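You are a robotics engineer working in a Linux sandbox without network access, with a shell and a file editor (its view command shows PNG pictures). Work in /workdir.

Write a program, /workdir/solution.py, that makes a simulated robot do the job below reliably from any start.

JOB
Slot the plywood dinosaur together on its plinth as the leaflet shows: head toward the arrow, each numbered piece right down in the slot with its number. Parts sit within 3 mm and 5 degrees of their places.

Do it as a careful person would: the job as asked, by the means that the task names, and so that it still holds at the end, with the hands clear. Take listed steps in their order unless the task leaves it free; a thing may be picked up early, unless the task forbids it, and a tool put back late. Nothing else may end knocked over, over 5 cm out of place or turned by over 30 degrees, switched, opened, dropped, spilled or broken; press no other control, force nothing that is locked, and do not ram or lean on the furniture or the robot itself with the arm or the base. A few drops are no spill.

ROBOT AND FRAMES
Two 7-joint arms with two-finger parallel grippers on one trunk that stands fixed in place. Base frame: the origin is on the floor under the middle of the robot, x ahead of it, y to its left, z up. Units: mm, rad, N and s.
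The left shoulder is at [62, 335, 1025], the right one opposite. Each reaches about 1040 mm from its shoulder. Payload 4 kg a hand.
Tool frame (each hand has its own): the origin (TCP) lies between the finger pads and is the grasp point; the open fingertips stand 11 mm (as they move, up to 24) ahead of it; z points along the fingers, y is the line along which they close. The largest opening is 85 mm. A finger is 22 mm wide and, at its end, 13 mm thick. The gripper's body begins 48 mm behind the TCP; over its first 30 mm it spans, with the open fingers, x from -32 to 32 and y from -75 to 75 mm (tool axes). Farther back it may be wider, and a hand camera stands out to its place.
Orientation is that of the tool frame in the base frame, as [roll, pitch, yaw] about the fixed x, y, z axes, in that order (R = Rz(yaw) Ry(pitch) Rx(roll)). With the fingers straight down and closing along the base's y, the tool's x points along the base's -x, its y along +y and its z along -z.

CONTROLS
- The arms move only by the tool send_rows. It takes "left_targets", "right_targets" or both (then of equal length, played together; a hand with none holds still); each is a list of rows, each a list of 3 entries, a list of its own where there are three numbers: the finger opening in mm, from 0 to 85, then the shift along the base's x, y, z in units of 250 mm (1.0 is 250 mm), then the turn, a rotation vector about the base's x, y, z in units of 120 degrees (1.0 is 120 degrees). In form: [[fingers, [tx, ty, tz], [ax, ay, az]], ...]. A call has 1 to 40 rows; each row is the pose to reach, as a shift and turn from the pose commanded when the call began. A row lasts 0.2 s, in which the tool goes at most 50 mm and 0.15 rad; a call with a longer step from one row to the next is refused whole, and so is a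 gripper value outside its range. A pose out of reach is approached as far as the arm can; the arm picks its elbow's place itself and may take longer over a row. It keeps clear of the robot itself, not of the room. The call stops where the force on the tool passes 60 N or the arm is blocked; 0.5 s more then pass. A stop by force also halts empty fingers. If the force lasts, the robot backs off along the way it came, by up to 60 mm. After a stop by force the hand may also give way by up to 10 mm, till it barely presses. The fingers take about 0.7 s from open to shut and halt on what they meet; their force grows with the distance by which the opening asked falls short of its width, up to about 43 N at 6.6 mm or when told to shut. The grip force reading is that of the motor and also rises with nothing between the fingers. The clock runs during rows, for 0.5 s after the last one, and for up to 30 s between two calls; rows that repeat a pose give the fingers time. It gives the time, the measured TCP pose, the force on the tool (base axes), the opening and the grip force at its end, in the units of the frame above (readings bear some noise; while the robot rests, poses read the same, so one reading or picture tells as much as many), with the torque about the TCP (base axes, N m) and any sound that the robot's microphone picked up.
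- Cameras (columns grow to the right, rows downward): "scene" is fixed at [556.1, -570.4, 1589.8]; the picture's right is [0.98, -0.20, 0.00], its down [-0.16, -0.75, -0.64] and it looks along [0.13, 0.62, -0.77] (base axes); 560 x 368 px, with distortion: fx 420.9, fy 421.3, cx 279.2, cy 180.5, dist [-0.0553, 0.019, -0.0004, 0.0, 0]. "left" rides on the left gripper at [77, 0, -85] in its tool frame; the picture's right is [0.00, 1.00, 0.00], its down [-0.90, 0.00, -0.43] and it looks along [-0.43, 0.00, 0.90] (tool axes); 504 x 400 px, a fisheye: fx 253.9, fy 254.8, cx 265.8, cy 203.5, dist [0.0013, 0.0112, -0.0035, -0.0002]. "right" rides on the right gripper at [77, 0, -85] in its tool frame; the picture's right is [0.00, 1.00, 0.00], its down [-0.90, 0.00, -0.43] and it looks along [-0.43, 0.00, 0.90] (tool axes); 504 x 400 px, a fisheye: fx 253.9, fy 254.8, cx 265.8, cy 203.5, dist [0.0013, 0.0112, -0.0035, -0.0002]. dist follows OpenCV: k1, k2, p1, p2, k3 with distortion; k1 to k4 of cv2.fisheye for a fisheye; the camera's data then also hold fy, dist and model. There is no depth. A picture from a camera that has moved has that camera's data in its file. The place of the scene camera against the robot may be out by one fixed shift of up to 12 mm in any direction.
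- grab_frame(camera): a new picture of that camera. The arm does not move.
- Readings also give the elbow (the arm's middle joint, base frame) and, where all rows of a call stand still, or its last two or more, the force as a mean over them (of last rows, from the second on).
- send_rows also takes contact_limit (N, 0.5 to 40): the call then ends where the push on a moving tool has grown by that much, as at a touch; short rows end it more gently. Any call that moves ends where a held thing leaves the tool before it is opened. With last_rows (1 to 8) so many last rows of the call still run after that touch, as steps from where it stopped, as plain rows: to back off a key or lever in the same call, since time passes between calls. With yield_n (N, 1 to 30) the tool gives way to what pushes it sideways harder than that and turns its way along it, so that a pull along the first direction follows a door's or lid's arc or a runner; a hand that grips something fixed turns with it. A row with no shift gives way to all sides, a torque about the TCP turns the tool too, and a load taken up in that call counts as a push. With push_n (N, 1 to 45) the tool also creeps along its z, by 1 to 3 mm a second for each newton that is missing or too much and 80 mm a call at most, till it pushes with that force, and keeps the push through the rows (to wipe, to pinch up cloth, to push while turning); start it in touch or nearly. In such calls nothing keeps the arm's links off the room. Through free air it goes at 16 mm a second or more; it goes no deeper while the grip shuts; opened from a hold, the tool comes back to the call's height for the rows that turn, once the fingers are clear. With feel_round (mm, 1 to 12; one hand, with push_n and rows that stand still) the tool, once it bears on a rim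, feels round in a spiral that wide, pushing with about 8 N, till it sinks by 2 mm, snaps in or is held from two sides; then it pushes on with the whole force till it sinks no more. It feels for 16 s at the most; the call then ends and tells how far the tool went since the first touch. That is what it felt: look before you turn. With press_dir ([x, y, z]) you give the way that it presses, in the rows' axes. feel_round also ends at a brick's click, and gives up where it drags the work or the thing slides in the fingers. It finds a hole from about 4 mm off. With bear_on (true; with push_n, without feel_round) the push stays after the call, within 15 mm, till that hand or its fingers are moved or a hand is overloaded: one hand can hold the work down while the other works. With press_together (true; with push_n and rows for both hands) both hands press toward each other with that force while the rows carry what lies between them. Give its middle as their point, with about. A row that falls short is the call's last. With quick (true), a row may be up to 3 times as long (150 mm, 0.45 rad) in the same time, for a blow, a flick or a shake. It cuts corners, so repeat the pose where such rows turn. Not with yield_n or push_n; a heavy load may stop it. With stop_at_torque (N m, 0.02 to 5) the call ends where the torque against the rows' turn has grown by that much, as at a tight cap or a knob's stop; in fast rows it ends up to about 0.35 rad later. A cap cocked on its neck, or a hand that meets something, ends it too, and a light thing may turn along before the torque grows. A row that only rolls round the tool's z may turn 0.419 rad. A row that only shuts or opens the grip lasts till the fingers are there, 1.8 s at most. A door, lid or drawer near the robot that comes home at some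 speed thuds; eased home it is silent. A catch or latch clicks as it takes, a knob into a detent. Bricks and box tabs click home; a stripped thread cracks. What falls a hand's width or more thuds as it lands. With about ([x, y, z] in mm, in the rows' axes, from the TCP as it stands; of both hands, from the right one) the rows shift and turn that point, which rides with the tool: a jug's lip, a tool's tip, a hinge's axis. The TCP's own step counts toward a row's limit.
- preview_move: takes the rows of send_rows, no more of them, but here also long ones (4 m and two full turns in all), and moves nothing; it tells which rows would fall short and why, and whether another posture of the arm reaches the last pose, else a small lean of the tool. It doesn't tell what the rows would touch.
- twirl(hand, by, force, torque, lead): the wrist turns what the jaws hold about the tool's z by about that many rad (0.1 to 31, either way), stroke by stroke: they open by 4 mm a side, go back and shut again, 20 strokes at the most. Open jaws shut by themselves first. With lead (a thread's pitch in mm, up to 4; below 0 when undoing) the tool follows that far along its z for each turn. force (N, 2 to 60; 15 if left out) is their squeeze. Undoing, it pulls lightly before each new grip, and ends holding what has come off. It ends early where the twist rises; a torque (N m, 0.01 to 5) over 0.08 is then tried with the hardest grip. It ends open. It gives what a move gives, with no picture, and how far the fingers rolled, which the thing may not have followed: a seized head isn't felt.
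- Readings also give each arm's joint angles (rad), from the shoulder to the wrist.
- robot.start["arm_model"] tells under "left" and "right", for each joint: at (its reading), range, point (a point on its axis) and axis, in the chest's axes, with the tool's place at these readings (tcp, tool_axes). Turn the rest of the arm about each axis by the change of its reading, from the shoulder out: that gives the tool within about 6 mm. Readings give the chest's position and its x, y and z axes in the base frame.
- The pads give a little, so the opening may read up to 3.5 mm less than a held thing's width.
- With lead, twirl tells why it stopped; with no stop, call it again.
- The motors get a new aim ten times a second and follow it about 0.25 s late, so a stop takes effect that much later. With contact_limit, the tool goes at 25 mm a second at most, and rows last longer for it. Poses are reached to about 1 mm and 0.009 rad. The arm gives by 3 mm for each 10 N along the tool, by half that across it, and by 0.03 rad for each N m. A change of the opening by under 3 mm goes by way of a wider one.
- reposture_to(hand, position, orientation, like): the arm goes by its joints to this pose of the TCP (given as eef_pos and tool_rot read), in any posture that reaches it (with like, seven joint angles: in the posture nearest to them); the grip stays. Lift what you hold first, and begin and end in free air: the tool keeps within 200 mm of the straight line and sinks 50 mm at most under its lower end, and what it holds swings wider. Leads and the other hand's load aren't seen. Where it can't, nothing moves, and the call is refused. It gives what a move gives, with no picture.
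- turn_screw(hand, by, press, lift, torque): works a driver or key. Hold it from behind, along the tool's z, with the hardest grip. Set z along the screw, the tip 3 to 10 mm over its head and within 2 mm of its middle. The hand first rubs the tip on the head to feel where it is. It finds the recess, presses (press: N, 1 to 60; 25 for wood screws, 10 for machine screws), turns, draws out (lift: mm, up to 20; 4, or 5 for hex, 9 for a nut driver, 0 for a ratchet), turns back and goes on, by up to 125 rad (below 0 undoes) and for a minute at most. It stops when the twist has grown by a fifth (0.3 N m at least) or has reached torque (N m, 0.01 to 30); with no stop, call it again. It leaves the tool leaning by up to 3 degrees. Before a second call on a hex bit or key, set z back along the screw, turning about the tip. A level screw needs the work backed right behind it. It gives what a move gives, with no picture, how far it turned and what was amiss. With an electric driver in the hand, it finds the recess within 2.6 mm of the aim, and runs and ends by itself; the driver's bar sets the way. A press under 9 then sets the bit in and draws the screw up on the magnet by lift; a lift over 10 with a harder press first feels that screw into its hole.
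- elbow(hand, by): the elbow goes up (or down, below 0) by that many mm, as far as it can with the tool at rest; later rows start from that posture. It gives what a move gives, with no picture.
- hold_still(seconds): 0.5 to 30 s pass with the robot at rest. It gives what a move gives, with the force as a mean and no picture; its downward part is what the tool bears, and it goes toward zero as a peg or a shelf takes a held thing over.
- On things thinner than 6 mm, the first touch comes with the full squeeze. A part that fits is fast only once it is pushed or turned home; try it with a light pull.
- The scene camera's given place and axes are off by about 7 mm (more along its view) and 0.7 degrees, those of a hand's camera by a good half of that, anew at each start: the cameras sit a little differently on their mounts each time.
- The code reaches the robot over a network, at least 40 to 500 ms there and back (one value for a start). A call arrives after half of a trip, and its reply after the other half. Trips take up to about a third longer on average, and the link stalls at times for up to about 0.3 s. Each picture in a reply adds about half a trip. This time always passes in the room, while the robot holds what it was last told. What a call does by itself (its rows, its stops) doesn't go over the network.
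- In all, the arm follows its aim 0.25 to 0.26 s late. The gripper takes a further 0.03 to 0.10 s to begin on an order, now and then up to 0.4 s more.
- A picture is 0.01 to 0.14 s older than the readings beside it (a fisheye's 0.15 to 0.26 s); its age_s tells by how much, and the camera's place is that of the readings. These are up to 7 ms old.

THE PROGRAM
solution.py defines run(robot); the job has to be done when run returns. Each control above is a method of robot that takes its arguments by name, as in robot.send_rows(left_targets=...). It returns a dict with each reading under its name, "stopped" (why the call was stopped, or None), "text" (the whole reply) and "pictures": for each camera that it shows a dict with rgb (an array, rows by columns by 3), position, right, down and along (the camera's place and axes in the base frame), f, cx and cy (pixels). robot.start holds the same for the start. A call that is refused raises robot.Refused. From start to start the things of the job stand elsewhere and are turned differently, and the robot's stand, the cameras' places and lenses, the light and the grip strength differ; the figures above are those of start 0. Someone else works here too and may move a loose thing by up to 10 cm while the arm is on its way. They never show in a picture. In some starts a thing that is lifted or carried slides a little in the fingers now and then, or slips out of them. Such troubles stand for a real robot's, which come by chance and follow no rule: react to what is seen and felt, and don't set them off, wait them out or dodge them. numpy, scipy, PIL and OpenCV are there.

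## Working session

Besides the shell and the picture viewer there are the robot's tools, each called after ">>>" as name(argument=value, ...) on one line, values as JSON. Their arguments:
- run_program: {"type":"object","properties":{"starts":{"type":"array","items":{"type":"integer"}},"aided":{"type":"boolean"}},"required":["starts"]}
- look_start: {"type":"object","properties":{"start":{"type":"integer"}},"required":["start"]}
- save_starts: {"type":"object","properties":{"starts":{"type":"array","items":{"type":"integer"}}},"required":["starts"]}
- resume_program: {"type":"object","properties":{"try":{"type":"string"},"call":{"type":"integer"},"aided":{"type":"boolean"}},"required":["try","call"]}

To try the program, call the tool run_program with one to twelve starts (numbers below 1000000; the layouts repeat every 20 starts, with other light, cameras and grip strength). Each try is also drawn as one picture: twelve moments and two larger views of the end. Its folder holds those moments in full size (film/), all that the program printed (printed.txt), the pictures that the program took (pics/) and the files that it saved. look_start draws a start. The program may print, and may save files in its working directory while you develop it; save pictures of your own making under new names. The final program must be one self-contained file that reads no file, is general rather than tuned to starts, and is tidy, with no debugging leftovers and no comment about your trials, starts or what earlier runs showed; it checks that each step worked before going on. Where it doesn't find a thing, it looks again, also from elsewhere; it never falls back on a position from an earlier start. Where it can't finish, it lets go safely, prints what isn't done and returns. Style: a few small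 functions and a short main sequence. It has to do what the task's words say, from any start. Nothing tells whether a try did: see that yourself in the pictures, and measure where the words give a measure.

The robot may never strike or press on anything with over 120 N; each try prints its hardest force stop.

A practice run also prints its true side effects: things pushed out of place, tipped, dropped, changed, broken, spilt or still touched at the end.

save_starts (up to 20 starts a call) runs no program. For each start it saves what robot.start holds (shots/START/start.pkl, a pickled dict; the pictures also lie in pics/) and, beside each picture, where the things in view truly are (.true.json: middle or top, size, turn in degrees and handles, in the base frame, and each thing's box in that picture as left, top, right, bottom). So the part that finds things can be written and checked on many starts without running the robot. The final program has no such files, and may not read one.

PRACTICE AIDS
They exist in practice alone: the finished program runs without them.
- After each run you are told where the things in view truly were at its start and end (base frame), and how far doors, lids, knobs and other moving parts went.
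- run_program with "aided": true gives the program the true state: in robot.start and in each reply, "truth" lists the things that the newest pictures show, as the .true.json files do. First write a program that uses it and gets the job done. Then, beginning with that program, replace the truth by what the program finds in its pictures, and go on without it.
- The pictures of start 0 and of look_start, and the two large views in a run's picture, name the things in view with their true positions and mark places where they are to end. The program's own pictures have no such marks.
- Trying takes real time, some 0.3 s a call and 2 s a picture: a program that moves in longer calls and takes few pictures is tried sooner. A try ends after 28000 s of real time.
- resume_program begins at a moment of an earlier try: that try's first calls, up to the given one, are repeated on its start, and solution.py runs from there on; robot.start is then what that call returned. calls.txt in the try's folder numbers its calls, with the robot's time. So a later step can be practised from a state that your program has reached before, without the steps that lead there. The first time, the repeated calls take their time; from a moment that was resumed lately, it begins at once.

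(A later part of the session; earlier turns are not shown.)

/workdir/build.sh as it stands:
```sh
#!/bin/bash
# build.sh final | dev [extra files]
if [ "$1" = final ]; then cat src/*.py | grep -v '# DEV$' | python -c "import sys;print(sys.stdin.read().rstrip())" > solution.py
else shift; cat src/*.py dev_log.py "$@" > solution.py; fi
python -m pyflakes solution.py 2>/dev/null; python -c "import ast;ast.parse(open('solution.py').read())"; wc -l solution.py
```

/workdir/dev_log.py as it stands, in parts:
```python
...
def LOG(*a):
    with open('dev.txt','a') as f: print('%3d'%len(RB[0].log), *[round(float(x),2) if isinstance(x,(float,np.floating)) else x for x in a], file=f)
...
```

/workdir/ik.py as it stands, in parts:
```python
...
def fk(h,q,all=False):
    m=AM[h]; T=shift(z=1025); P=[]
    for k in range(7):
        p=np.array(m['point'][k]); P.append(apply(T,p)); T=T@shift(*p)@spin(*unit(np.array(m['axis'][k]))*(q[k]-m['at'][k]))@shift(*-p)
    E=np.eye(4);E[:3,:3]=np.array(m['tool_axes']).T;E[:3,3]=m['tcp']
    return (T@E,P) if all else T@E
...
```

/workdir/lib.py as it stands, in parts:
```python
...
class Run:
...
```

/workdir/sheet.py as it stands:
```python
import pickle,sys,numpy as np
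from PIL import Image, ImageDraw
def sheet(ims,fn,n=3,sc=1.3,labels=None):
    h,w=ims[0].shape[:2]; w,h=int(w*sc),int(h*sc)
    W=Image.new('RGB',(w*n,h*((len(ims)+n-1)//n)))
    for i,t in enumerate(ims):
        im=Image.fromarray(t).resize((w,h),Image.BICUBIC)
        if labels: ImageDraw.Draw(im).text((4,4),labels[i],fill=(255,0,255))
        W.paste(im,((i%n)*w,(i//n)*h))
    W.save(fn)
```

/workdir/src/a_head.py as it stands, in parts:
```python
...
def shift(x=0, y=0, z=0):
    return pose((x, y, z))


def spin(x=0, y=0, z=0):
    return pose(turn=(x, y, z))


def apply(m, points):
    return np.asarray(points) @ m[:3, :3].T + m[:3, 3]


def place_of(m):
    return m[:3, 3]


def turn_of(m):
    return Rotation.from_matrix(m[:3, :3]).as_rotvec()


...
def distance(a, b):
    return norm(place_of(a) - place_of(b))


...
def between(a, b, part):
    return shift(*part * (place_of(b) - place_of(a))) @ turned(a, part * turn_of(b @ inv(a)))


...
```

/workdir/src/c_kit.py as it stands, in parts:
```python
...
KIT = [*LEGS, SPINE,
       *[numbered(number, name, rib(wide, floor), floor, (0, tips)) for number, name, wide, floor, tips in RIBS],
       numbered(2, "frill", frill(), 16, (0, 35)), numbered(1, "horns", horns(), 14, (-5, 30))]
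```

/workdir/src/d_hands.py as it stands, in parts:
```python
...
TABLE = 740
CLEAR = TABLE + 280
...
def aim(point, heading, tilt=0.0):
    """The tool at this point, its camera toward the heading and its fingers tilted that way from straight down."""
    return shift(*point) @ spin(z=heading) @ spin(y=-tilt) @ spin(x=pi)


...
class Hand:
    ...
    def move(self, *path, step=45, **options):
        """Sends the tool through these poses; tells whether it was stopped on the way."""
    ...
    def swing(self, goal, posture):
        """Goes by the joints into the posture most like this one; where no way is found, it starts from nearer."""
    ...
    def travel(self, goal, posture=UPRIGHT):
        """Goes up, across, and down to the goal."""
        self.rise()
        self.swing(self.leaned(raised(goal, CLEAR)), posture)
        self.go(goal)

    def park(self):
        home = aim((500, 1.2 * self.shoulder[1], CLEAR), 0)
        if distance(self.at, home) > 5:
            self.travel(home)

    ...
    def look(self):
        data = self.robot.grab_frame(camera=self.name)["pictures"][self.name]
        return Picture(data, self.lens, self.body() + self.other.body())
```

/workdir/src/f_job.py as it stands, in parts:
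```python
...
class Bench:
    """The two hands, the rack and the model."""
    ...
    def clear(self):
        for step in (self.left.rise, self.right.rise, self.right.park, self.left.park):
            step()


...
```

View /workdir/v/a.png

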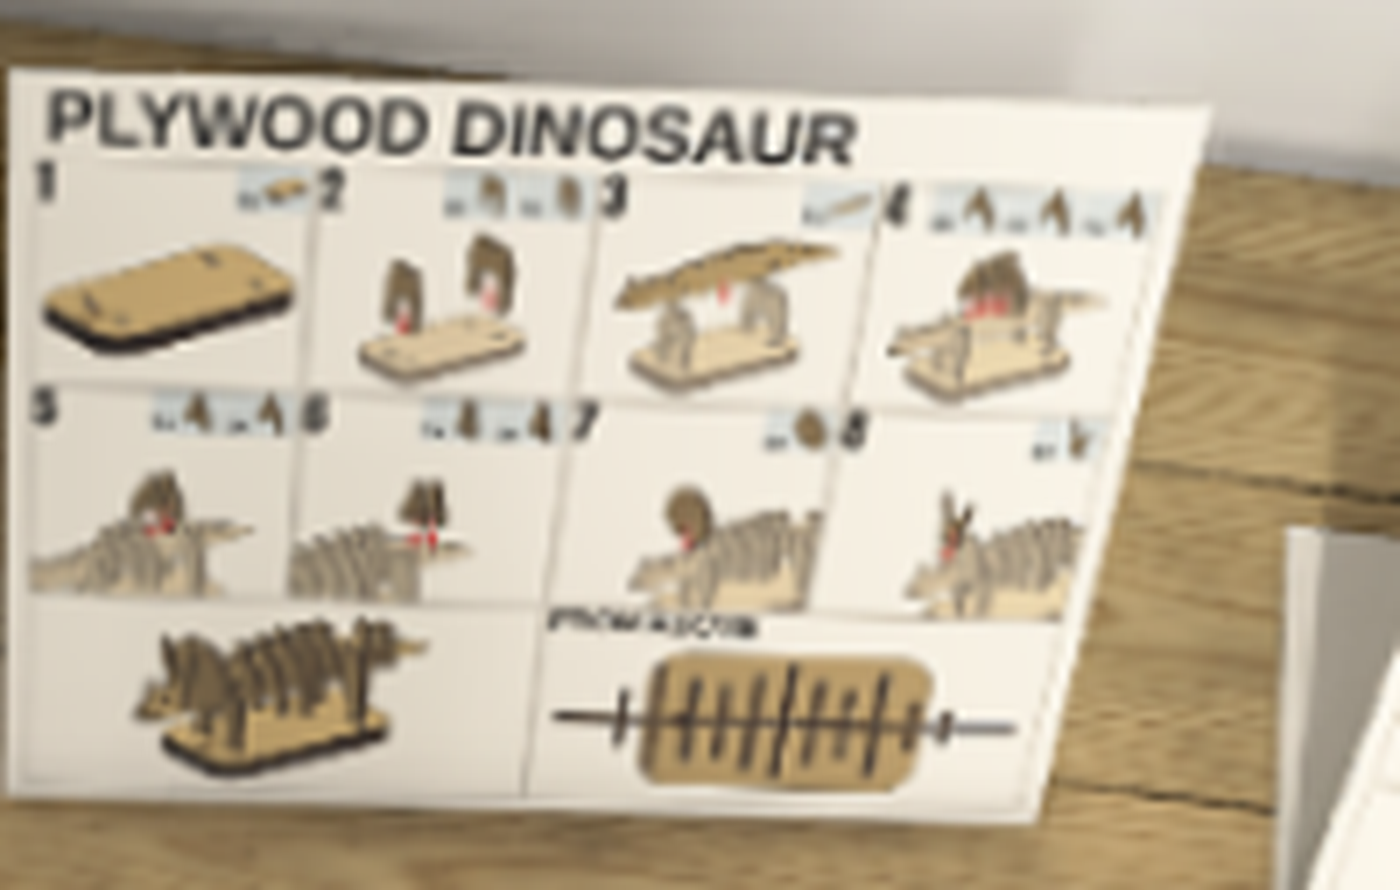

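```bash
cd /workdir; cat > dev_level.py <<'EOF'
def _run(robot):
    bench = Bench(robot); left, right = bench.left, bench.right
    bench.clear()
    for hand in (left, right):
        hand.opening = 26.0
        for y in (60, -20):
            for roll in (1, -1):
                above = aim((470, y, CLEAR), roll * pi / 2)
                level = shift(506 - 27, y, TABLE + 4) @ spin(y=-pi / 2) @ aim((0, 0, 0), roll * pi / 2)
                try:
                    hand.travel(above)
                    for goal in (level @ shift(z=-35), level @ shift(z=-5), level @ shift(z=-35), above):
                        stopped = hand.move(goal)
                        LOG(hand.name, y, roll, stopped, distance(hand.at, goal), np.degrees(norm(turn_of(hand.at @ inv(goal)))), hand.force, np.array(robot.log[-1][2][hand.name + '_joint angles']), np.array(robot.log[-1][2][hand.name + '_elbow']))
                        if place_of(goal)[0] == 474: robot.grab_frame(camera='scene'); hand.look()
                except Trouble as t:
                    LOG('TROUBLE', t)
        hand.park()
EOF
./build.sh dev dev_level.py; python - <<'EOF'
from lib import *
S=pickle.load(open('shots/17/start.pkl','rb')); print(S['arm_model']['left']['range'])
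for p in KIT:
    m=cv2.moments(np.float32(p.slab.outline)); print(p.name, round(m['m10']/m['m00'],1), round(m['m01']/m['m00'],1), 'tips',p.tips,'top',p.slab.high[1], 'mid', p.slab.middle[1])
EOF
```

```text
994 solution.py
[[-3.05433, 3.05433], [-2.19911, 2.19911], [-3.05433, 3.05433], [0.03491, 2.53073], [-3.05433, 3.05433], [-2.04204, 2.04204], [-3.05433, 3.05433]]
fore legs 0.0 48.2 tips (0, 60) top 87.0 mid 43.5
hind legs 0.0 51.2 tips (0, 60) top 87.0 mid 43.5
spine -9.0 21.2 tips (0, 25) top 51.8 mid 25.9
shoulder rib (3) 0.0 27.6 tips (0, 42) top 60.3 mid 30.15
chest rib (4) -0.0 34.0 tips (0, 52) top 70.3 mid 35.15
belly rib (5) -0.0 38.5 tips (0, 58) top 77.0 mid 38.5
flank rib (6) 0.0 30.7 tips (0, 46) top 65.2 mid 32.6
loin rib (7) -0.0 24.7 tips (0, 37) top 55.3 mid 27.65
large tail bone (8) -0.0 19.5 tips (0, 28) top 46.15 mid 23.075
small tail bone (9) 0.0 19.3 tips (0, 28) top 42.0 mid 21.0
frill (2) 0.0 32.4 tips (0, 35) top 67.7 mid 33.85
horns (1) -0.0 26.2 tips (-5, 30) top 66.0 mid 33.0
```

>>> run_program(starts=[0], aided=true)

```text
start 0: the program ran to its end; ended at 166 s after 74 calls; force stops 0; side effects: none; picture: runs/019_start0/film.png
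truly, at the start (base frame, mm): model plinth middle [697.0, -93.0, 749.0], turned 154.0 degrees; fore leg piece middle [755.0, 179.0, 790.0], turned -90.0 degrees; hind leg piece middle [755.0, 67.0, 790.0], turned -90.0 degrees; dinosaur spine middle [643.0, 175.0, 772.0], turned -90.0 degrees; horn piece middle [699.0, 146.0, 779.0], turned -90.0 degrees; neck frill middle [755.0, 293.0, 780.0], turned -90.0 degrees; shoulder rib middle [587.0, 59.0, 776.0], turned -90.0 degrees; chest rib middle [699.0, 297.0, 781.0], turned -90.0 degrees; belly rib middle [699.0, 61.0, 785.0], turned -90.0 degrees; flank rib middle [587.0, 297.0, 778.0], turned -90.0 degrees; loin rib middle [587.0, 205.0, 773.0], turned -90.0 degrees; large tail bone middle [699.0, 207.0, 769.0], turned -90.0 degrees; small tail bone middle [587.0, 133.0, 767.0], turned -90.0 degrees; green plug middle [562.0, 466.0, 746.0], turned 180.0 degrees; blue plug middle [605.0, 488.0, 746.0], turned 180.0 degrees; red plug middle [648.0, 502.0, 746.0], turned 180.0 degrees
truly, at the end (base frame, mm): model plinth middle [697.0, -93.0, 749.0], turned 154.0 degrees; fore leg piece middle [755.0, 179.0, 790.0], turned -90.0 degrees; hind leg piece middle [755.0, 67.0, 790.0], turned -90.0 degrees; dinosaur spine middle [643.0, 175.0, 772.0], turned -90.0 degrees; horn piece middle [699.0, 146.0, 779.0], turned -90.0 degrees; neck frill middle [755.0, 293.0, 780.0], turned -90.0 degrees; shoulder rib middle [587.0, 59.0, 776.0], turned -90.0 degrees; chest rib middle [699.0, 297.0, 781.0], turned -90.0 degrees; belly rib middle [699.0, 61.0, 785.0], turned -90.0 degrees; flank rib middle [587.0, 297.0, 778.0], turned -90.0 degrees; loin rib middle [587.0, 205.0, 773.0], turned -90.0 degrees; large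 tail bone middle [699.0, 207.0, 769.0], turned -90.0 degrees; small tail bone middle [587.0, 133.0, 767.0], turned -90.0 degrees; green plug middle [562.0, 466.0, 746.0], turned 180.0 degrees; planet gear middle [596.0, -430.0, 747.0], turned -90.0 degrees; blue plug middle [605.0, 488.0, 746.0], turned 180.0 degrees
```

```bash
cd /workdir; cut -c1-190 runs/019_start0/dev.txt; python - <<'EOF'
from lib import *
R=Run('019_start0')
ims=[cv2.resize(list(R.L[i][2]['pictures'].values())[0]['rgb'],(504,360)) for i in R.pics[:16]]
sheet(ims,'v/a.png',4,0.75)
EOF
```

```text
  8    ! left hand out of reach, approached as far as the arm can: row 12 (row 12: the arm would meet the robot's body; short by 20.0 mm and 0.122 rad)
  8 left 60 1 False 20.02 6.61 [-0.1, 0.2, -0.4] [ 1.74  1.53  0.5   2.17 -1.36 -0.97 -2.17] [  -6.1  -86.9 1036.9]
  9    ! left hand out of reach, approached as far as the arm can: row 1 (row 1: the arm would meet the robot's body; short by 32.0 mm and 0.105 rad)
  9 left 60 1 False 32.28 6.55 [0.4, -0.6, -0.7] [ 1.74  1.54  0.5   2.17 -1.36 -0.97 -2.17] [  -4.5  -88.8 1032.9]
 12    ! left hand out of reach, approached as far as the arm can: row 1 (row 1: the arm would meet the robot's body; short by 19.0 mm and 0.122 rad)
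 12 left 60 1 False 19.49 6.55 [-0.2, 0.5, -0.1] [ 1.74  1.54  0.5   2.17 -1.36 -0.97 -2.17] [  -4.5  -88.8 1032.9]
 13 left 60 1 False 1.27 0.61 [0.3, -0.4, 0.0] [ 1.16  0.58  1.    1.38 -0.48  1.43 -1.74] [ 161.4  116.  1373.4]
 16    ! left hand out of reach, approached as far as the arm can: row 12 (row 12: the arm would meet the robot's body; short by 21.0 mm and 0.122 rad)
 16 left 60 -1 False 21.59 6.79 [-1.0, 0.2, -0.3] [ 1.22  1.43 -0.07  2.16  1.91  1.67 -1.98] [ 212.9  -60.  1083.9]
 17    ! left hand out of reach, approached as far as the arm can: row 1 (row 1: the arm would meet the robot's body; short by 35.0 mm and 0.122 rad)
 17 left 60 -1 False 35.18 6.9 [-0.2, 0.6, 0.0] [ 1.22  1.43 -0.07  2.16  1.91  1.67 -1.98] [ 212.9  -60.  1083.9]
 20    ! left hand out of reach, approached as far as the arm can: row 1 (row 1: the arm would meet the robot's body; short by 22.0 mm and 0.122 rad)
 20 left 60 -1 False 21.51 6.9 [-0.3, -0.4, -0.1] [ 1.22  1.43 -0.07  2.16  1.91  1.67 -1.98] [ 212.9  -60.  1083.9]
 21 left 60 -1 False 1.36 0.55 [-0.8, 0.3, 0.7] [ 0.19  0.53 -0.66  1.34  0.33  1.37  0.73] [ 265.   296.2 1389.6]
 24    ! left hand out of reach, approached as far as the arm can: row 7 (row 7: the arm would meet the robot's body; short by 21.0 mm and 0.122 rad)
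 24 left -20 1 False 135.97 43.9 [-0.1, 0.4, 0.4] [ 1.89  1.64  1.94  2.06 -1.6   1.13 -1.38] [-58.9 -70.1 991. ]
 25    ! left hand out of reach, approached as far as the arm can: row 1 (row 1: the arm would meet the robot's body; short by 22.0 mm and 0.122 rad)
 25 left -20 1 False 136.07 44.02 [0.5, -0.4, 0.1] [ 1.89  1.64  1.94  2.06 -1.6   1.13 -1.38] [-58.9 -70.1 991. ]
 28    ! left hand out of reach, approached as far as the arm can: row 1 (row 1: the arm would meet the robot's body; short by 22.0 mm and 0.122 rad)
 28 left -20 1 False 135.8 44.02 [0.2, -1.1, 0.7] [ 1.89  1.64  1.94  2.06 -1.6   1.13 -1.38] [-58.9 -70.1 991. ]
 29 left -20 1 False 1.84 0.24 [0.0, 0.0, 0.6] [ 1.31  1.02  1.71  1.19 -1.09  1.88 -1.57] [ 167.2  -17.7 1238.9]
 32    ! left hand out of reach, approached as far as the arm can: row 12 (row 12: the arm would meet the robot's body; short by 20.0 mm and 0.122 rad)
 32 left -20 -1 False 21.43 6.2 [-0.6, 0.3, -0.4] [ 1.33  1.37 -0.03  1.94  1.82  1.53 -1.72] [ 163.9  -70.1 1110.5]
 33    ! left hand out of reach, approached as far as the arm can: row 1 (row 1: the arm would meet the robot's body; short by 34.0 mm and 0.105 rad)
 33 left -20 -1 False 33.85 6.32 [0.3, 0.6, 0.4] [ 1.33  1.37 -0.02  1.94  1.82  1.52 -1.72] [ 166.2  -69.  1108.9]
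 36    ! left hand out of reach, approached as far as the arm can: row 1 (row 1: the arm would meet the robot's body; short by 20.0 mm and 0.105 rad)
 36 left -20 -1 False 20.29 6.32 [-0.1, 0.5, 0.6] [ 1.33  1.37 -0.02  1.94  1.82  1.52 -1.72] [ 166.2  -69.  1108.9]
 37 left -20 -1 False 1.54 0.65 [-0.4, 0.2, -0.7] [ 0.32  0.69 -0.81  1.15  0.49  1.48  0.53] [ 315.7  253.9 1351.3]
 42    ! right hand out of reach, approached as far as the arm can: row 12 (row 12: the arm would meet the robot's body; short by 17.0 mm and 0.105 rad)
 42 right 60 1 False 17.7 6.09 [-0.1, 0.3, 0.4] [ 1.43  1.37  0.07  1.82  1.74  1.4  -1.63] [ 124.6   77.1 1107. ]
 43    ! right hand out of reach, approached as far as the arm can: row 1 (row 1: the arm would meet the robot's body; short by 35.0 mm and 0.105 rad)
 43 right 60 1 False 33.27 6.09 [0.9, 0.4, -1.0] [ 1.43  1.37  0.07  1.82  1.74  1.4  -1.63] [ 124.1   76.2 1107. ]
 46    ! right hand out of reach, approached as far as the arm can: row 1 (row 1: the arm would meet the robot's body; short by 19.0 mm and 0.105 rad)
 46 right 60 1 False 18.01 6.09 [0.3, 0.0, -0.4] [ 1.43  1.37  0.07  1.82  1.74  1.4  -1.63] [ 124.1   76.2 1107. ]
 47 right 60 1 False 2.24 0.41 [-0.1, 0.0, 0.6] [ 0.43  0.76 -0.79  1.    0.5   1.55  0.5 ] [ 324.8 -215.  1331.7]
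 50    ! right hand out of reach, approached as far as the arm can: row 7 (row 7: the arm would meet the robot's body; short by 23.0 mm and 0.122 rad)
 50 right 60 -1 False 139.17 44.99 [-0.4, 0.8, 0.4] [ 1.89  1.62  1.93  1.93 -1.52  1.14 -1.52] [ -56.2   72.6 1000.6]
 51    ! right hand out of reach, approached as far as the arm can: row 2 (row 2: the arm would meet the robot's body; short by 24.0 mm and 0.122 rad)
 51 right 60 -1 False 115.67 37.48 [0.4, 0.2, 0.9] [ 1.78  2.08  2.33  1.99 -1.77  1.5  -1.66] [ -1.5  29.9 816. ]
 54    ! right hand out of reach, approached as far as the arm can: row 1 (row 1: the arm would meet the robot's body; short by 23.0 mm and 0.14 rad)
 54 right 60 -1 False 115.82 37.6 [-0.5, -0.1, 0.2] [ 1.78  2.08  2.33  1.99 -1.77  1.5  -1.66] [  2.4  31.4 818.8]
 55 right 60 -1 False 2.38 0.14 [0.3, -0.5, 0.2] [ 1.28  1.11  1.82  1.05 -1.26  1.99 -1.67] [ 182.5   26.6 1205.2]
 58    ! right hand out of reach, approached as far as the arm can: row 12 (row 12: the arm would meet the robot's body; short by 20.0 mm and 0.122 rad)
 58 right -20 1 False 21.43 6.38 [0.5, -0.9, 0.9] [ 1.27  1.4  -0.06  2.05  1.87  1.6  -1.84] [ 187.7   66.7 1097.7]
 59    ! right hand out of reach, approached as far as the arm can: row 1 (row 1: the arm would meet the robot's body; short by 35.0 mm and 0.105 rad)
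 59 right -20 1 False 35.39 6.49 [0.9, 0.4, 0.1] [ 1.27  1.4  -0.06  2.05  1.87  1.6  -1.84] [ 187.7   66.7 1097.7]
 62    ! right hand out of reach, approached as far as the arm can: row 1 (row 1: the arm would meet the robot's body; short by 22.0 mm and 0.105 rad)
 62 right -20 1 False 21.42 6.49 [0.2, -0.3, -0.2] [ 1.27  1.4  -0.06  2.05  1.87  1.6  -1.84] [ 187.7   66.7 1097.7]
 63 right -20 1 False 0.37 0.2 [-0.9, -1.4, 0.3] [ 0.23  0.63 -0.8   1.24  0.44  1.44  0.6 ] [ 300.8 -285.  1367.3]
 66    ! right hand out of reach, approached as far as the arm can: row 7 (row 7: the arm would meet the robot's body; short by 19.0 mm and 0.105 rad)
 66 right -20 -1 False 134.68 43.33 [0.6, -0.3, 0.7] [ 1.89  1.6   1.91  2.18 -1.65  1.09 -1.23] [ -57.4   73.6 1004.7]
 67    ! right hand out of reach, approached as far as the arm can: row 1 (row 1: the arm would meet the robot's body; short by 24.0 mm and 0.122 rad)
 67 right -20 -1 False 135.17 43.38 [0.6, -0.9, -1.0] [ 1.89  1.6   1.91  2.18 -1.65  1.09 -1.23] [ -55.1   73.6 1003.6]
 70    ! right hand out of reach, approached as far as the arm can: row 1 (row 1: the arm would meet the robot's body; short by 23.0 mm and 0.122 rad)
 70 right -20 -1 False 134.49 43.38 [0.5, 0.3, -0.5] [ 1.89  1.6   1.91  2.18 -1.65  1.09 -1.23] [ -55.1   73.6 1003.6]
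 71 right -20 -1 False 1.48 0.16 [0.0, 0.1, -0.5] [ 1.3   0.99  1.71  1.29 -1.03  1.85 -1.47] [ 170.7    7.1 1250.8]
```

View /workdir/v/a.png

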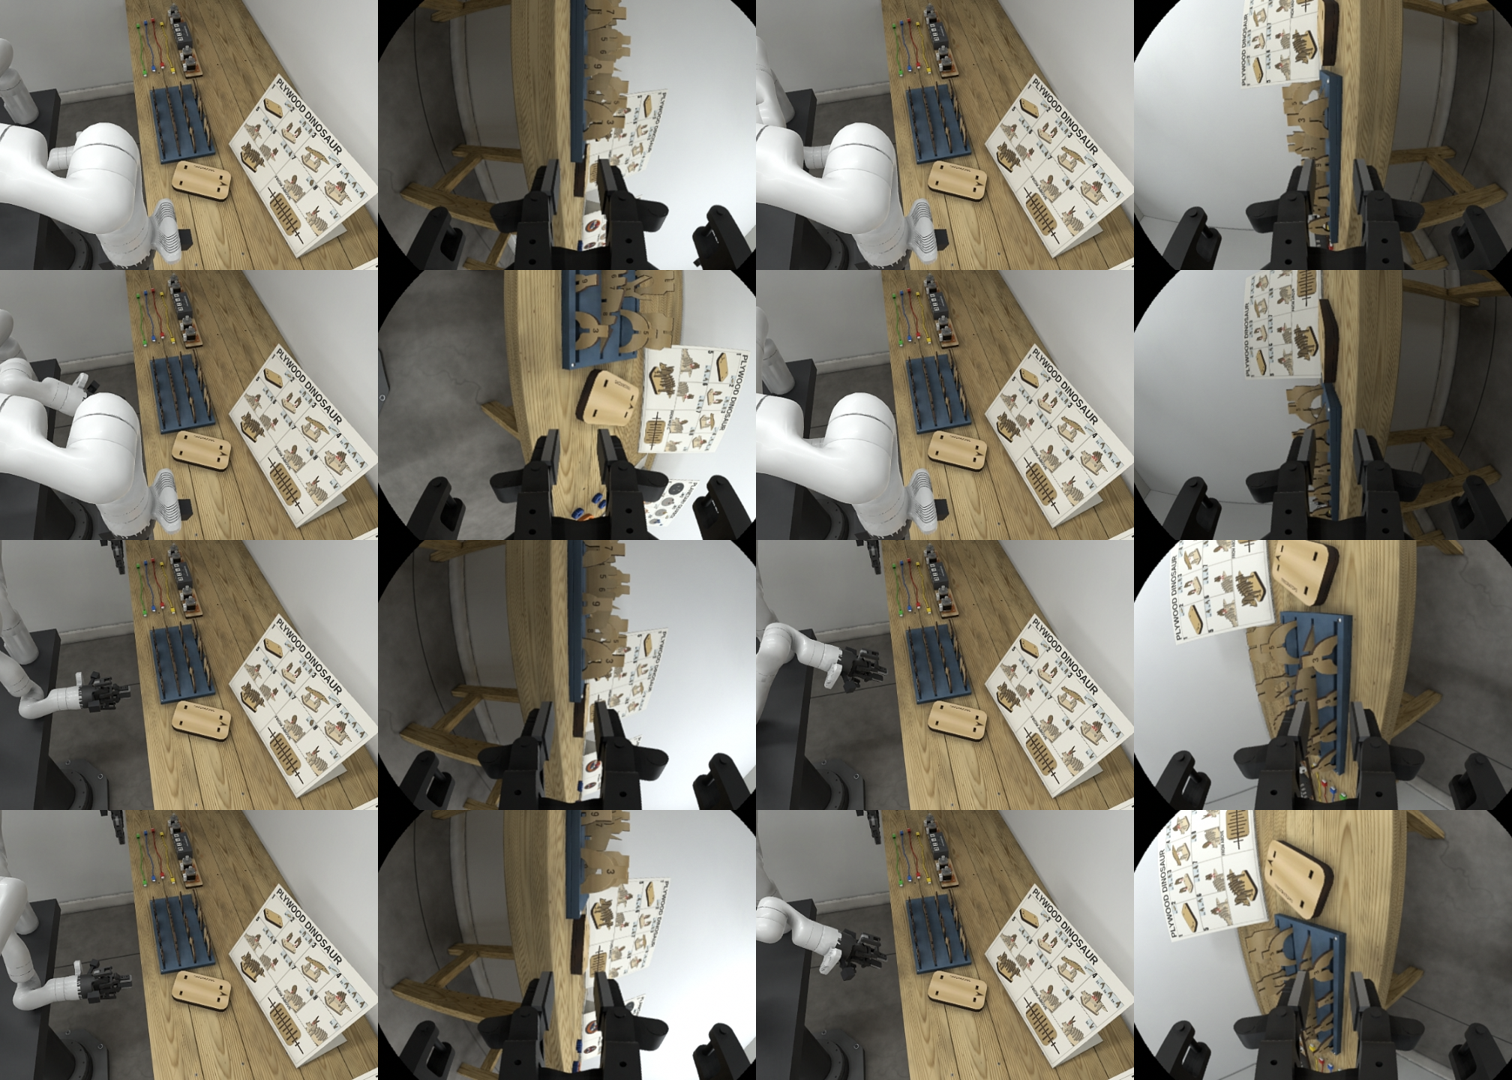

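```bash
cd /workdir; cat > dev_level.py <<'EOF'
def _run(robot):
    bench = Bench(robot); left, right = bench.left, bench.right
    bench.clear()
    for hand, side, ys in ((left, 1, (80, 150, 230)), (right, -1, (-450,))):
        hand.opening = 26.0
        for y in ys:
            for yaw in (30, 45):
                level = shift(506 - 10, y, TABLE + 4) @ spin(z=-side * radians(yaw)) @ spin(y=-pi / 2) @ aim((0, 0, 0), -side * pi / 2) @ shift(z=-24)
                try:
                    hand.park()
                    for k, goal in enumerate((level @ shift(z=-35), level @ shift(z=-5), shift(z=15) @ level, aim((500, 1.2 * hand.shoulder[1], CLEAR), 0))):
                        stopped = hand.move(goal)
                        if k in (1, 3): LOG(hand.name, y, yaw, stopped, distance(hand.at, goal), np.degrees(norm(turn_of(hand.at @ inv(goal)))), np.array(robot.log[-1][2][hand.name + '_joint angles']), np.array(robot.log[-1][2][hand.name + '_elbow']))
                        if k == 1: robot.grab_frame(camera='scene')
                except Trouble as t:
                    LOG('TROUBLE', t)
        hand.park()
EOF
./build.sh dev dev_level.py
```

```text
993 solution.py
```

>>> run_program(starts=[0], aided=true)

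```text
start 0: the program ran to its end; ended at 90 s after 46 calls; force stops 0; side effects: none; picture: runs/020_start0/film.png
truly, at the start (base frame, mm): model plinth middle [697.0, -93.0, 749.0], turned 154.0 degrees; fore leg piece middle [755.0, 179.0, 790.0], turned -90.0 degrees; hind leg piece middle [755.0, 67.0, 790.0], turned -90.0 degrees; dinosaur spine middle [643.0, 175.0, 772.0], turned -90.0 degrees; horn piece middle [699.0, 146.0, 779.0], turned -90.0 degrees; neck frill middle [755.0, 293.0, 780.0], turned -90.0 degrees; shoulder rib middle [587.0, 59.0, 776.0], turned -90.0 degrees; chest rib middle [699.0, 297.0, 781.0], turned -90.0 degrees; belly rib middle [699.0, 61.0, 785.0], turned -90.0 degrees; flank rib middle [587.0, 297.0, 778.0], turned -90.0 degrees; loin rib middle [587.0, 205.0, 773.0], turned -90.0 degrees; large tail bone middle [699.0, 207.0, 769.0], turned -90.0 degrees; small tail bone middle [587.0, 133.0, 767.0], turned -90.0 degrees; green plug middle [562.0, 466.0, 746.0], turned 180.0 degrees; blue plug middle [605.0, 488.0, 746.0], turned 180.0 degrees; red plug middle [648.0, 502.0, 746.0], turned 180.0 degrees
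truly, at the end (base frame, mm): model plinth middle [697.0, -93.0, 749.0], turned 154.0 degrees; fore leg piece middle [755.0, 179.0, 790.0], turned -90.0 degrees; hind leg piece middle [755.0, 67.0, 790.0], turned -90.0 degrees; dinosaur spine middle [643.0, 175.0, 772.0], turned -90.0 degrees; horn piece middle [699.0, 146.0, 779.0], turned -90.0 degrees; neck frill middle [755.0, 293.0, 780.0], turned -90.0 degrees; shoulder rib middle [587.0, 59.0, 776.0], turned -90.0 degrees; chest rib middle [699.0, 297.0, 781.0], turned -90.0 degrees; belly rib middle [699.0, 61.0, 785.0], turned -90.0 degrees; flank rib middle [587.0, 297.0, 778.0], turned -90.0 degrees; loin rib middle [587.0, 205.0, 773.0], turned -90.0 degrees; large tail bone middle [699.0, 207.0, 769.0], turned -90.0 degrees; small tail bone middle [587.0, 133.0, 767.0], turned -90.0 degrees; green plug middle [562.0, 466.0, 746.0], turned 180.0 degrees; planet gear middle [596.0, -430.0, 747.0], turned -90.0 degrees; blue plug middle [605.0, 488.0, 746.0], turned 180.0 degrees
```

```bash
cd /workdir; cut -c1-170 runs/020_start0/dev.txt | sed 's/hand out of reach, approached as far as the arm can//'
```

```text
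  6    ! left : row 8 (row 8: joint 4 at its end (1 is at the shoulder); short by 6.0 mm and 0.035 rad)
  7    ! left : row 1 (row 1: joint 4 at its end (1 is at the shoulder); short by 23.0 mm and 0.122 rad)
  7 left 80 30 False 236.88 78.72 [ 0.18  0.35 -0.3   2.53  2.23  0.65 -1.86] [ 201.1  310.6 1421.3]
  9    ! left : row 1 (row 1: joint 4 at its end (1 is at the shoulder); short by 21.0 mm and 0.122 rad)
 10 left 80 30 False 3.49 0.15 [-0.67  0.45 -0.75  1.49  0.31  1.32 -0.12] [ 197.   444.6 1407.6]
 11    ! left : row 8 (row 8: joint 4 at its end (1 is at the shoulder); short by 5.0 mm and 0.035 rad)
 12    ! left : row 1 (row 1: joint 4 at its end (1 is at the shoulder); short by 21.0 mm and 0.14 rad)
 12 left 80 45 False 247.1 87.41 [-0.54  0.46 -0.97  2.53  2.25  0.72 -1.62] [ 215.   430.8 1402.4]
 14    ! left : row 1 (row 1: joint 4 at its end (1 is at the shoulder); short by 22.0 mm and 0.14 rad)
 15 left 80 45 False 1.69 0.48 [-0.79  0.53 -1.01  1.49  0.45  1.36 -0.26] [ 201.   484.1 1389.2]
 16    ! left : row 8 (row 8: joint 4 at its end (1 is at the shoulder); short by 6.0 mm and 0.035 rad)
 17    ! left : row 1 (row 1: joint 4 at its end (1 is at the shoulder); short by 21.0 mm and 0.14 rad)
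 17 left 150 30 False 211.63 79.54 [-0.45  0.5  -0.96  2.53  2.1   0.86 -1.57] [ 231.4  425.5 1396.6]
 19    ! left : row 1 (row 1: joint 4 at its end (1 is at the shoulder); short by 20.0 mm and 0.14 rad)
 20 left 150 30 False 2.04 0.26 [-0.83  0.59 -1.13  1.48  0.53  1.41 -0.32] [ 210.9  504.7 1378.1]
 21    ! left : row 8 (row 8: joint 4 at its end (1 is at the shoulder); short by 5.0 mm and 0.035 rad)
 22    ! left : row 1 (row 1: joint 4 at its end (1 is at the shoulder); short by 20.0 mm and 0.14 rad)
 22 left 150 45 False 220.11 87.97 [-0.75  0.52 -1.11  2.53  2.24  0.72 -1.5 ] [ 203.5  476.6 1394.2]
 24    ! left : row 1 (row 1: joint 4 at its end (1 is at the shoulder); short by 19.0 mm and 0.14 rad)
 25 left 150 45 False 1.54 0.47 [-0.82  0.56 -1.07  1.48  0.49  1.39 -0.28] [ 204.7  495.6 1380.6]
 26    ! left : row 8 (row 8: joint 4 at its end (1 is at the shoulder); short by 9.0 mm and 0.07 rad)
 27    ! left : row 1 (row 1: joint 4 at its end (1 is at the shoulder); short by 16.0 mm and 0.122 rad)
 27 left 230 30 False 187.76 80.88 [-0.59  0.43 -0.9   2.53  2.22  0.69 -1.57] [ 198.9  433.2 1409.7]
 29    ! left : row 1 (row 1: joint 4 at its end (1 is at the shoulder); short by 16.0 mm and 0.122 rad)
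 30 left 230 30 False 1.12 0.27 [-0.78  0.53 -0.98  1.49  0.44  1.36 -0.23] [ 201.5  481.2 1392. ]
 31    ! left : row 8 (row 8: joint 4 at its end (1 is at the shoulder); short by 4.0 mm and 0.035 rad)
 32    ! left : row 1 (row 1: joint 4 at its end (1 is at the shoulder); short by 16.0 mm and 0.14 rad)
 32 left 230 45 False 189.04 87.92 [-1.02  0.88 -1.52  2.53  2.06  1.04 -1.1 ] [ 222.   610.2 1293.4]
 34    ! left : row 1 (row 1: joint 4 at its end (1 is at the shoulder); short by 15.0 mm and 0.14 rad)
 35 left 230 45 False 2.47 0.38 [-0.9   0.79 -1.48  1.48  0.78  1.56 -0.54] [ 233.   569.  1327.3]
 36    ! right : row 8 (row 8: joint 4 at its end (1 is at the shoulder); short by 7.0 mm and 0.052 rad)
 37    ! right : row 1 (row 1: joint 4 at its end (1 is at the shoulder); short by 14.0 mm and 0.122 rad)
 37 right -450 30 False 162.11 79.86 [-0.49  0.31 -0.2   2.53  0.11 -0.45  0.92] [ 168.8 -394.9 1425.1]
 39    ! right : row 1 (row 1: joint 4 at its end (1 is at the shoulder); short by 14.0 mm and 0.14 rad)
 40 right -450 30 False 1.78 0.38 [ 0.32  0.39  0.7   1.53 -0.26  1.31  0.41] [ 217.1 -284.3 1409.1]
 41    ! right : row 10 (row 10: joint 4 at its end (1 is at the shoulder); short by 16.0 mm and 0.14 rad)
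 42    ! right : row 1 (row 1: joint 4 at its end (1 is at the shoulder); short by 13.0 mm and 0.105 rad)
 42 right -450 45 False 145.55 76.88 [-1.48  1.23 -1.52  2.53  2.34  0.9  -0.58] [  83.8 -720.9 1173.6]
 44    ! right : row 1 (row 1: joint 4 at its end (1 is at the shoulder); short by 10.0 mm and 0.105 rad)
 45 right -450 45 False 1.73 0.52 [-0.91  0.8  -1.5   1.49  0.8   1.57 -0.55] [ 230.  -572.3 1323.8]
```

```bash
cd /workdir; cat > t6.py <<'EOF'
from ik import *
T,P=fk('left',np.array([0.18,0.35,-0.3,2.53,2.23,0.65,-1.86]),True); print('min dist',norm(P[5]-P[1]), P[1])
sh=P[1]
for y in (0,20,50,100):
  for yaw in (35,45):
    level = shift(496, y, TABLE + 4) @ spin(z=-radians(yaw)) @ spin(y=-pi / 2) @ aim((0, 0, 0), -pi / 2) @ shift(z=-24-35)
    row=[]
    for head in (-90-yaw,-90,-60,-30,0):
      for h in (90,):
        a=aim((*place_of(level)[:2],TABLE+h),radians(head))
        row.append(round(min(norm(apply(between(a,level,t),(0,0,-310))-sh) for t in np.linspace(0,1,30))))
    print(y,yaw,row)
EOF
python t6.py
```

```text
min dist 242.134928027892 [  60.96  335.34 1025.  ]
0 35 [243, 251, 263, 281, 303]
0 45 [249, 243, 247, 258, 278]
20 35 [232, 237, 249, 266, 288]
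20 45 [241, 232, 234, 245, 264]
50 35 [216, 219, 228, 244, 266]
50 45 [232, 218, 217, 226, 244]
100 35 [198, 193, 197, 210, 232]
100 45 [225, 201, 195, 197, 212]
```

```bash
cd /workdir; cat > dev_level.py <<'EOF'
def _run(robot):
    bench = Bench(robot); left, right = bench.left, bench.right
    bench.clear()
    for hand, side, ys in ((left, 1, (20, 45)), (right, -1, (-20, -600))):
        hand.opening = 26.0
        for y in ys:
            for yaw in (35, 42):
                level = shift(506 - 10, y, TABLE + 4) @ spin(z=-side * radians(yaw)) @ spin(y=-pi / 2) @ aim((0, 0, 0), -side * pi / 2) @ shift(z=-24)
                above = aim((440, y, TABLE + 90), 0)
                try:
                    hand.travel(above)
                    for k, goal in enumerate((level @ shift(z=-35), level @ shift(z=-5), shift(z=15) @ level, above)):
                        stopped = hand.move(goal)
                        if k in (1, 3): LOG(hand.name, y, yaw, stopped, distance(hand.at, goal), np.degrees(norm(turn_of(hand.at @ inv(goal)))), np.array(robot.log[-1][2][hand.name + '_joint angles']), np.array(robot.log[-1][2][hand.name + '_elbow']))
                        if k == 1: robot.grab_frame(camera='scene')
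                except Trouble as t:
                    LOG('TROUBLE', t)
        hand.park()
EOF
./build.sh dev dev_level.py
```

```text
994 solution.py
```

>>> run_program(starts=[0], aided=true)

```text
start 0: the program ran to its end; ended at 175 s after 74 calls; force stops 0; side effects: none; picture: runs/021_start0/film.png
truly, at the start (base frame, mm): model plinth middle [697.0, -93.0, 749.0], turned 154.0 degrees; fore leg piece middle [755.0, 179.0, 790.0], turned -90.0 degrees; hind leg piece middle [755.0, 67.0, 790.0], turned -90.0 degrees; dinosaur spine middle [643.0, 175.0, 772.0], turned -90.0 degrees; horn piece middle [699.0, 146.0, 779.0], turned -90.0 degrees; neck frill middle [755.0, 293.0, 780.0], turned -90.0 degrees; shoulder rib middle [587.0, 59.0, 776.0], turned -90.0 degrees; chest rib middle [699.0, 297.0, 781.0], turned -90.0 degrees; belly rib middle [699.0, 61.0, 785.0], turned -90.0 degrees; flank rib middle [587.0, 297.0, 778.0], turned -90.0 degrees; loin rib middle [587.0, 205.0, 773.0], turned -90.0 degrees; large tail bone middle [699.0, 207.0, 769.0], turned -90.0 degrees; small tail bone middle [587.0, 133.0, 767.0], turned -90.0 degrees; green plug middle [562.0, 466.0, 746.0], turned 180.0 degrees; blue plug middle [605.0, 488.0, 746.0], turned 180.0 degrees; red plug middle [648.0, 502.0, 746.0], turned 180.0 degrees
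truly, at the end (base frame, mm): model plinth middle [697.0, -93.0, 749.0], turned 154.0 degrees; fore leg piece middle [755.0, 179.0, 790.0], turned -90.0 degrees; hind leg piece middle [755.0, 67.0, 790.0], turned -90.0 degrees; dinosaur spine middle [643.0, 175.0, 772.0], turned -90.0 degrees; horn piece middle [699.0, 146.0, 779.0], turned -90.0 degrees; neck frill middle [755.0, 293.0, 780.0], turned -90.0 degrees; shoulder rib middle [587.0, 59.0, 776.0], turned -90.0 degrees; chest rib middle [699.0, 297.0, 781.0], turned -90.0 degrees; belly rib middle [699.0, 61.0, 785.0], turned -90.0 degrees; flank rib middle [587.0, 297.0, 778.0], turned -90.0 degrees; loin rib middle [587.0, 205.0, 773.0], turned -90.0 degrees; large tail bone middle [699.0, 207.0, 769.0], turned -90.0 degrees; small tail bone middle [587.0, 133.0, 767.0], turned -90.0 degrees; green plug middle [562.0, 466.0, 746.0], turned 180.0 degrees; planet gear middle [596.0, -430.0, 747.0], turned -90.0 degrees; blue plug middle [605.0, 488.0, 746.0], turned 180.0 degrees
```

```bash
cd /workdir; cut -c1-170 runs/021_start0/dev.txt | sed 's/hand out of reach, approached as far as the arm can//'
```

```text
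  8    ! left : row 16 (row 16: the arm would meet the robot's body; short by 3.0 mm and 0.07 rad)
  9    ! left : row 1 (row 1: the arm would meet the robot's body; short by 10.0 mm and 0.122 rad)
  9 left 20 35 False 30.9 19.68 [ 1.04  1.59  0.04  2.36  2.41  2.05 -2.33] [ 275.2  -33.1 1013.9]
 11    ! left : row 1 (row 1: the arm would meet the robot's body; short by 11.0 mm and 0.122 rad)
 12 left 20 35 False 1.02 0.23 [ 0.26  0.8  -0.72  1.63  0.62  0.95 -1.19] [ 351.7  260.8 1320.2]
 16    ! left : row 17 (row 17: the arm would meet the robot's body; short by 5.0 mm and 0.122 rad)
 17    ! left : row 1 (row 1: the arm would meet the robot's body; short by 10.0 mm and 0.14 rad)
 17 left 20 42 False 30.44 22.74 [ 1.24  1.68  0.34  2.4   2.42  1.92 -2.69] [199.1 -63.5 977.3]
 20 left 20 42 False 0.73 0.11 [ 0.47  0.7  -0.34  1.64  0.29  0.84 -0.93] [ 302.2  213.9 1346.7]
 24    ! left : row 16 (row 16: the arm would meet the robot's body; short by 4.0 mm and 0.105 rad)
 25    ! left : row 1 (row 1: the arm would meet the robot's body; short by 10.0 mm and 0.122 rad)
 25 left 45 35 False 31.27 22.1 [ 1.68  1.82  0.61  2.43 -0.83 -1.39  0.08] [ 22.7 -75.9 917.3]
 27    ! left : row 1 (row 1: the arm would meet the robot's body; short by 12.0 mm and 0.122 rad)
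 28 left 45 35 False 2.0 0.35 [ 1.25  0.84  1.01  1.74 -0.81  1.03  0.06] [ 167.5   31.1 1303.1]
 32    ! left : row 17 (row 17: the arm would meet the robot's body; short by 5.0 mm and 0.14 rad)
 33    ! left : row 1 (row 1: the arm would meet the robot's body; short by 10.0 mm and 0.14 rad)
 33 left 45 42 False 31.21 23.28 [ 1.45  1.84  0.55  2.46 -0.78 -1.75  0.11] [115.8 -68.1 910.5]
 35    ! left : row 1 (row 1: the arm would meet the robot's body; short by 10.0 mm and 0.14 rad)
 36 left 45 42 False 0.45 0.29 [ 1.28  0.88  1.08  1.74 -0.87  1.09  0.11] [ 164.    22.3 1287.5]
 42    ! right : row 16 (row 16: the arm would meet the robot's body; short by 4.0 mm and 0.087 rad)
 43    ! right : row 1 (row 1: the arm would meet the robot's body; short by 11.0 mm and 0.122 rad)
 43 right -20 35 False 31.48 21.45 [ 1.36  1.61  0.3   2.38  2.29  1.71 -2.64] [ 153.7   85.6 1004.2]
 45    ! right : row 1 (row 1: the arm would meet the robot's body; short by 10.0 mm and 0.122 rad)
 46 right -20 35 False 1.64 0.24 [ 0.36  0.74 -0.51  1.64  0.44  0.88 -1.05] [ 325.7 -237.3 1338.9]
 50    ! right : row 17 (row 17: the arm would meet the robot's body; short by 5.0 mm and 0.122 rad)
 51    ! right : row 1 (row 1: the arm would meet the robot's body; short by 10.0 mm and 0.122 rad)
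 51 right -20 42 False 31.61 22.29 [ 1.26  1.68  0.35  2.4   2.41  1.91 -2.69] [196.5  62.6 975.2]
 53    ! right : row 1 (row 1: the arm would meet the robot's body; short by 11.0 mm and 0.122 rad)
 54 right -20 42 False 1.43 0.29 [ 0.39  0.73 -0.47  1.64  0.41  0.87 -1.03] [ 320.  -228.6 1336.9]
 59 right -600 35 False 1.22 0.13 [-1.61  1.65 -0.62  1.38  2.4  -1.19  1.07] [  35.1 -746.8  996.3]
 62 right -600 35 False 0.46 0.26 [-0.55  0.63  0.11  1.75 -0.1   0.77  0.71] [ 269.  -463.4 1363.6]
 67 right -600 42 False 1.37 0.44 [-1.41  1.59 -0.35  1.23  2.23 -1.48  1.1 ] [ 121.3 -747.3 1014.7]
 70 right -600 42 False 0.89 0.24 [-0.85  0.67 -0.35  1.73  0.3   0.8   0.35] [ 224.6 -527.3 1357.6]
```

```bash
cd /workdir; cat > dev_level.py <<'EOF'
def _run(robot):
    bench = Bench(robot); left, right = bench.left, bench.right
    bench.clear()
    for hand, side, ys in ((left, 1, (100, 160, 230)), (right, -1, (-460,))):
        hand.opening = 26.0
        for y in ys:
            for yaw in (35, 42):
                level = shift(506 - 10, y, TABLE + 4) @ spin(z=-side * radians(yaw)) @ spin(y=-pi / 2) @ aim((0, 0, 0), -side * pi / 2) @ shift(z=-24)
                above = shift(-20, side * 560 - y, 250) @ level
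                try:
                    hand.park()
                    hand.swing(above, (-1.5, 1.5, -0.5, 1.6, 2.3, -1.0, 1.1))
                    for k, goal in enumerate((above, level @ shift(z=-35), level @ shift(z=-5), shift(z=15) @ level, above)):
                        stopped = hand.move(goal)
                        if k in (0, 2, 4): LOG(hand.name, y, yaw, stopped, distance(hand.at, goal), np.degrees(norm(turn_of(hand.at @ inv(goal)))), np.array(robot.log[-1][2][hand.name + '_joint angles']), np.array(robot.log[-1][2][hand.name + '_elbow']))
                        if k == 2: robot.grab_frame(camera='scene')
                except Trouble as t:
                    LOG('TROUBLE', t)
        hand.park()
EOF
./build.sh dev dev_level.py
```

```text
995 solution.py
```

>>> run_program(starts=[0], aided=true)

```text
start 0: the program ran to its end; ended at 254 s after 86 calls; force stops 0; side effects: none; picture: runs/022_start0/film.png
truly, at the start (base frame, mm): model plinth middle [697.0, -93.0, 749.0], turned 154.0 degrees; fore leg piece middle [755.0, 179.0, 790.0], turned -90.0 degrees; hind leg piece middle [755.0, 67.0, 790.0], turned -90.0 degrees; dinosaur spine middle [643.0, 175.0, 772.0], turned -90.0 degrees; horn piece middle [699.0, 146.0, 779.0], turned -90.0 degrees; neck frill middle [755.0, 293.0, 780.0], turned -90.0 degrees; shoulder rib middle [587.0, 59.0, 776.0], turned -90.0 degrees; chest rib middle [699.0, 297.0, 781.0], turned -90.0 degrees; belly rib middle [699.0, 61.0, 785.0], turned -90.0 degrees; flank rib middle [587.0, 297.0, 778.0], turned -90.0 degrees; loin rib middle [587.0, 205.0, 773.0], turned -90.0 degrees; large tail bone middle [699.0, 207.0, 769.0], turned -90.0 degrees; small tail bone middle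 [587.0, 133.0, 767.0], turned -90.0 degrees; green plug middle [562.0, 466.0, 746.0], turned 180.0 degrees; blue plug middle [605.0, 488.0, 746.0], turned 180.0 degrees; red plug middle [648.0, 502.0, 746.0], turned 180.0 degrees
truly, at the end (base frame, mm): model plinth middle [697.0, -93.0, 749.0], turned 154.0 degrees; fore leg piece middle [755.0, 179.0, 790.0], turned -90.0 degrees; hind leg piece middle [755.0, 67.0, 790.0], turned -90.0 degrees; dinosaur spine middle [643.0, 175.0, 772.0], turned -90.0 degrees; horn piece middle [699.0, 146.0, 779.0], turned -90.0 degrees; neck frill middle [755.0, 293.0, 780.0], turned -90.0 degrees; shoulder rib middle [587.0, 59.0, 776.0], turned -90.0 degrees; chest rib middle [699.0, 297.0, 781.0], turned -90.0 degrees; belly rib middle [699.0, 61.0, 785.0], turned -90.0 degrees; flank rib middle [587.0, 297.0, 778.0], turned -90.0 degrees; loin rib middle [587.0, 205.0, 773.0], turned -90.0 degrees; large tail bone middle [699.0, 207.0, 769.0], turned -90.0 degrees; small tail bone middle [587.0, 133.0, 767.0], turned -90.0 degrees; green plug middle [562.0, 466.0, 746.0], turned 180.0 degrees; planet gear middle [596.0, -430.0, 747.0], turned -90.0 degrees; blue plug middle [605.0, 488.0, 746.0], turned 180.0 degrees
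```

```bash
cd /workdir; cut -c1-170 runs/022_start0/dev.txt | sed 's/hand out of reach, approached as far as the arm can//'
```

```text
  7 left 100 35 False 0.51 0.28 [-1.69  1.05 -0.7   1.85  2.14 -1.18  1.  ] [   8.6  689.8 1236.4]
  8    ! left : row 11 (row 11: the arm would meet the robot's body; short by 32.0 mm and 0.0 rad)
  9 left 100 35 False 1.78 0.27 [-0.74  2.11 -0.59  2.25  1.12 -1.34  2.9 ] [325.2 578.3 811.6]
 12 left 100 35 False 4.42 0.19 [-1.38  0.91 -0.18  1.86  1.91 -1.55  1.16] [ 118.5  655.2 1284.6]
 17 left 100 42 False 0.25 0.42 [-1.61  1.08 -0.65  1.7   2.22 -1.32  0.9 ] [  41.2  698.  1225. ]
 19 left 100 42 False 1.37 0.41 [-0.81  2.   -0.57  2.21  1.2  -1.15  2.73] [318.4 615.8 853.3]
 22 left 100 42 False 0.64 0.23 [-1.42  0.97 -0.32  1.72  2.04 -1.53  1.03] [ 108.3  675.5 1263.7]
 27 left 160 35 False 0.79 0.55 [-1.69  1.06 -0.69  1.84  2.14 -1.19  1.  ] [   9.9  693.5 1236.4]
 28    ! left : row 11 (row 11: the arm would meet the robot's body; short by 35.0 mm and 0.0 rad)
 29 left 160 35 False 1.63 0.32 [-1.01  2.04 -0.53  2.25  1.24 -1.11  2.79] [252.5 652.5 834.8]
 32 left 160 35 False 1.88 0.23 [-1.52  0.95 -0.41  1.86  1.98 -1.39  1.12] [  72.   675.3 1268.5]
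 37 left 160 42 False 0.94 0.26 [-1.62  1.07 -0.66  1.71  2.23 -1.31  0.89] [  37.2  695.4 1231.2]
 39 left 160 42 False 2.17 0.13 [-1.15  2.01 -0.62  2.2   1.33 -0.8   2.65] [211.6 680.3 849.8]
 42 left 160 42 False 2.43 0.25 [-1.55  1.03 -0.53  1.71  2.15 -1.4   0.95] [  59.3  689.9 1245.7]
 47 left 230 35 False 0.97 0.25 [-1.69  1.06 -0.7   1.85  2.14 -1.18  1.  ] [   8.8  693.3 1233.7]
 48    ! left : row 9 (row 9: the arm would meet the robot's body; short by 27.0 mm and 0.0 rad)
 49 left 230 35 False 1.7 0.14 [-1.14  1.88 -0.43  2.23  1.41 -1.08  2.53] [223.5 695.2 902.7]
 52 left 230 35 False 1.74 0.13 [-1.53  0.96 -0.42  1.85  2.   -1.39  1.1 ] [  68.3  673.6 1269. ]
 57 left 230 42 False 1.36 0.1 [-1.61  1.07 -0.64  1.71  2.21 -1.32  0.91] [  38.6  694.7 1230.1]
 59 left 230 42 False 1.52 0.12 [-1.47  2.01 -0.71  2.14  1.71 -0.47  2.25] [ 91.8 708.9 851. ]
 62 left 230 42 False 2.42 0.12 [-1.63  1.08 -0.68  1.72  2.23 -1.3   0.89] [  32.9  699.6 1230.4]
 67 right -460 35 False 0.21 0.39 [-1.7   1.06 -0.7   1.85  2.14 -1.18  0.99] [   9.2 -693.8 1232.8]
 69 right -460 35 False 1.9 0.21 [-1.59  1.66 -0.57  1.82  2.17 -0.91  1.5 ] [  46.3 -747.6  989.9]
 72 right -460 35 False 1.04 0.24 [-1.7   1.06 -0.71  1.85  2.14 -1.17  0.99] [   8.3 -691.1 1231.8]
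 77 right -460 42 False 0.98 0.31 [-1.6   1.07 -0.64  1.71  2.21 -1.33  0.9 ] [  42.  -697.3 1227.9]
 79 right -460 42 False 1.69 0.46 [-1.5   1.62 -0.53  1.69  2.27 -1.05  1.36] [  85.4 -748.4 1008.6]
 82 right -460 42 False 3.14 0.18 [-1.62  1.07 -0.67  1.71  2.23 -1.31  0.89] [  33.5 -698.8 1228.9]
```

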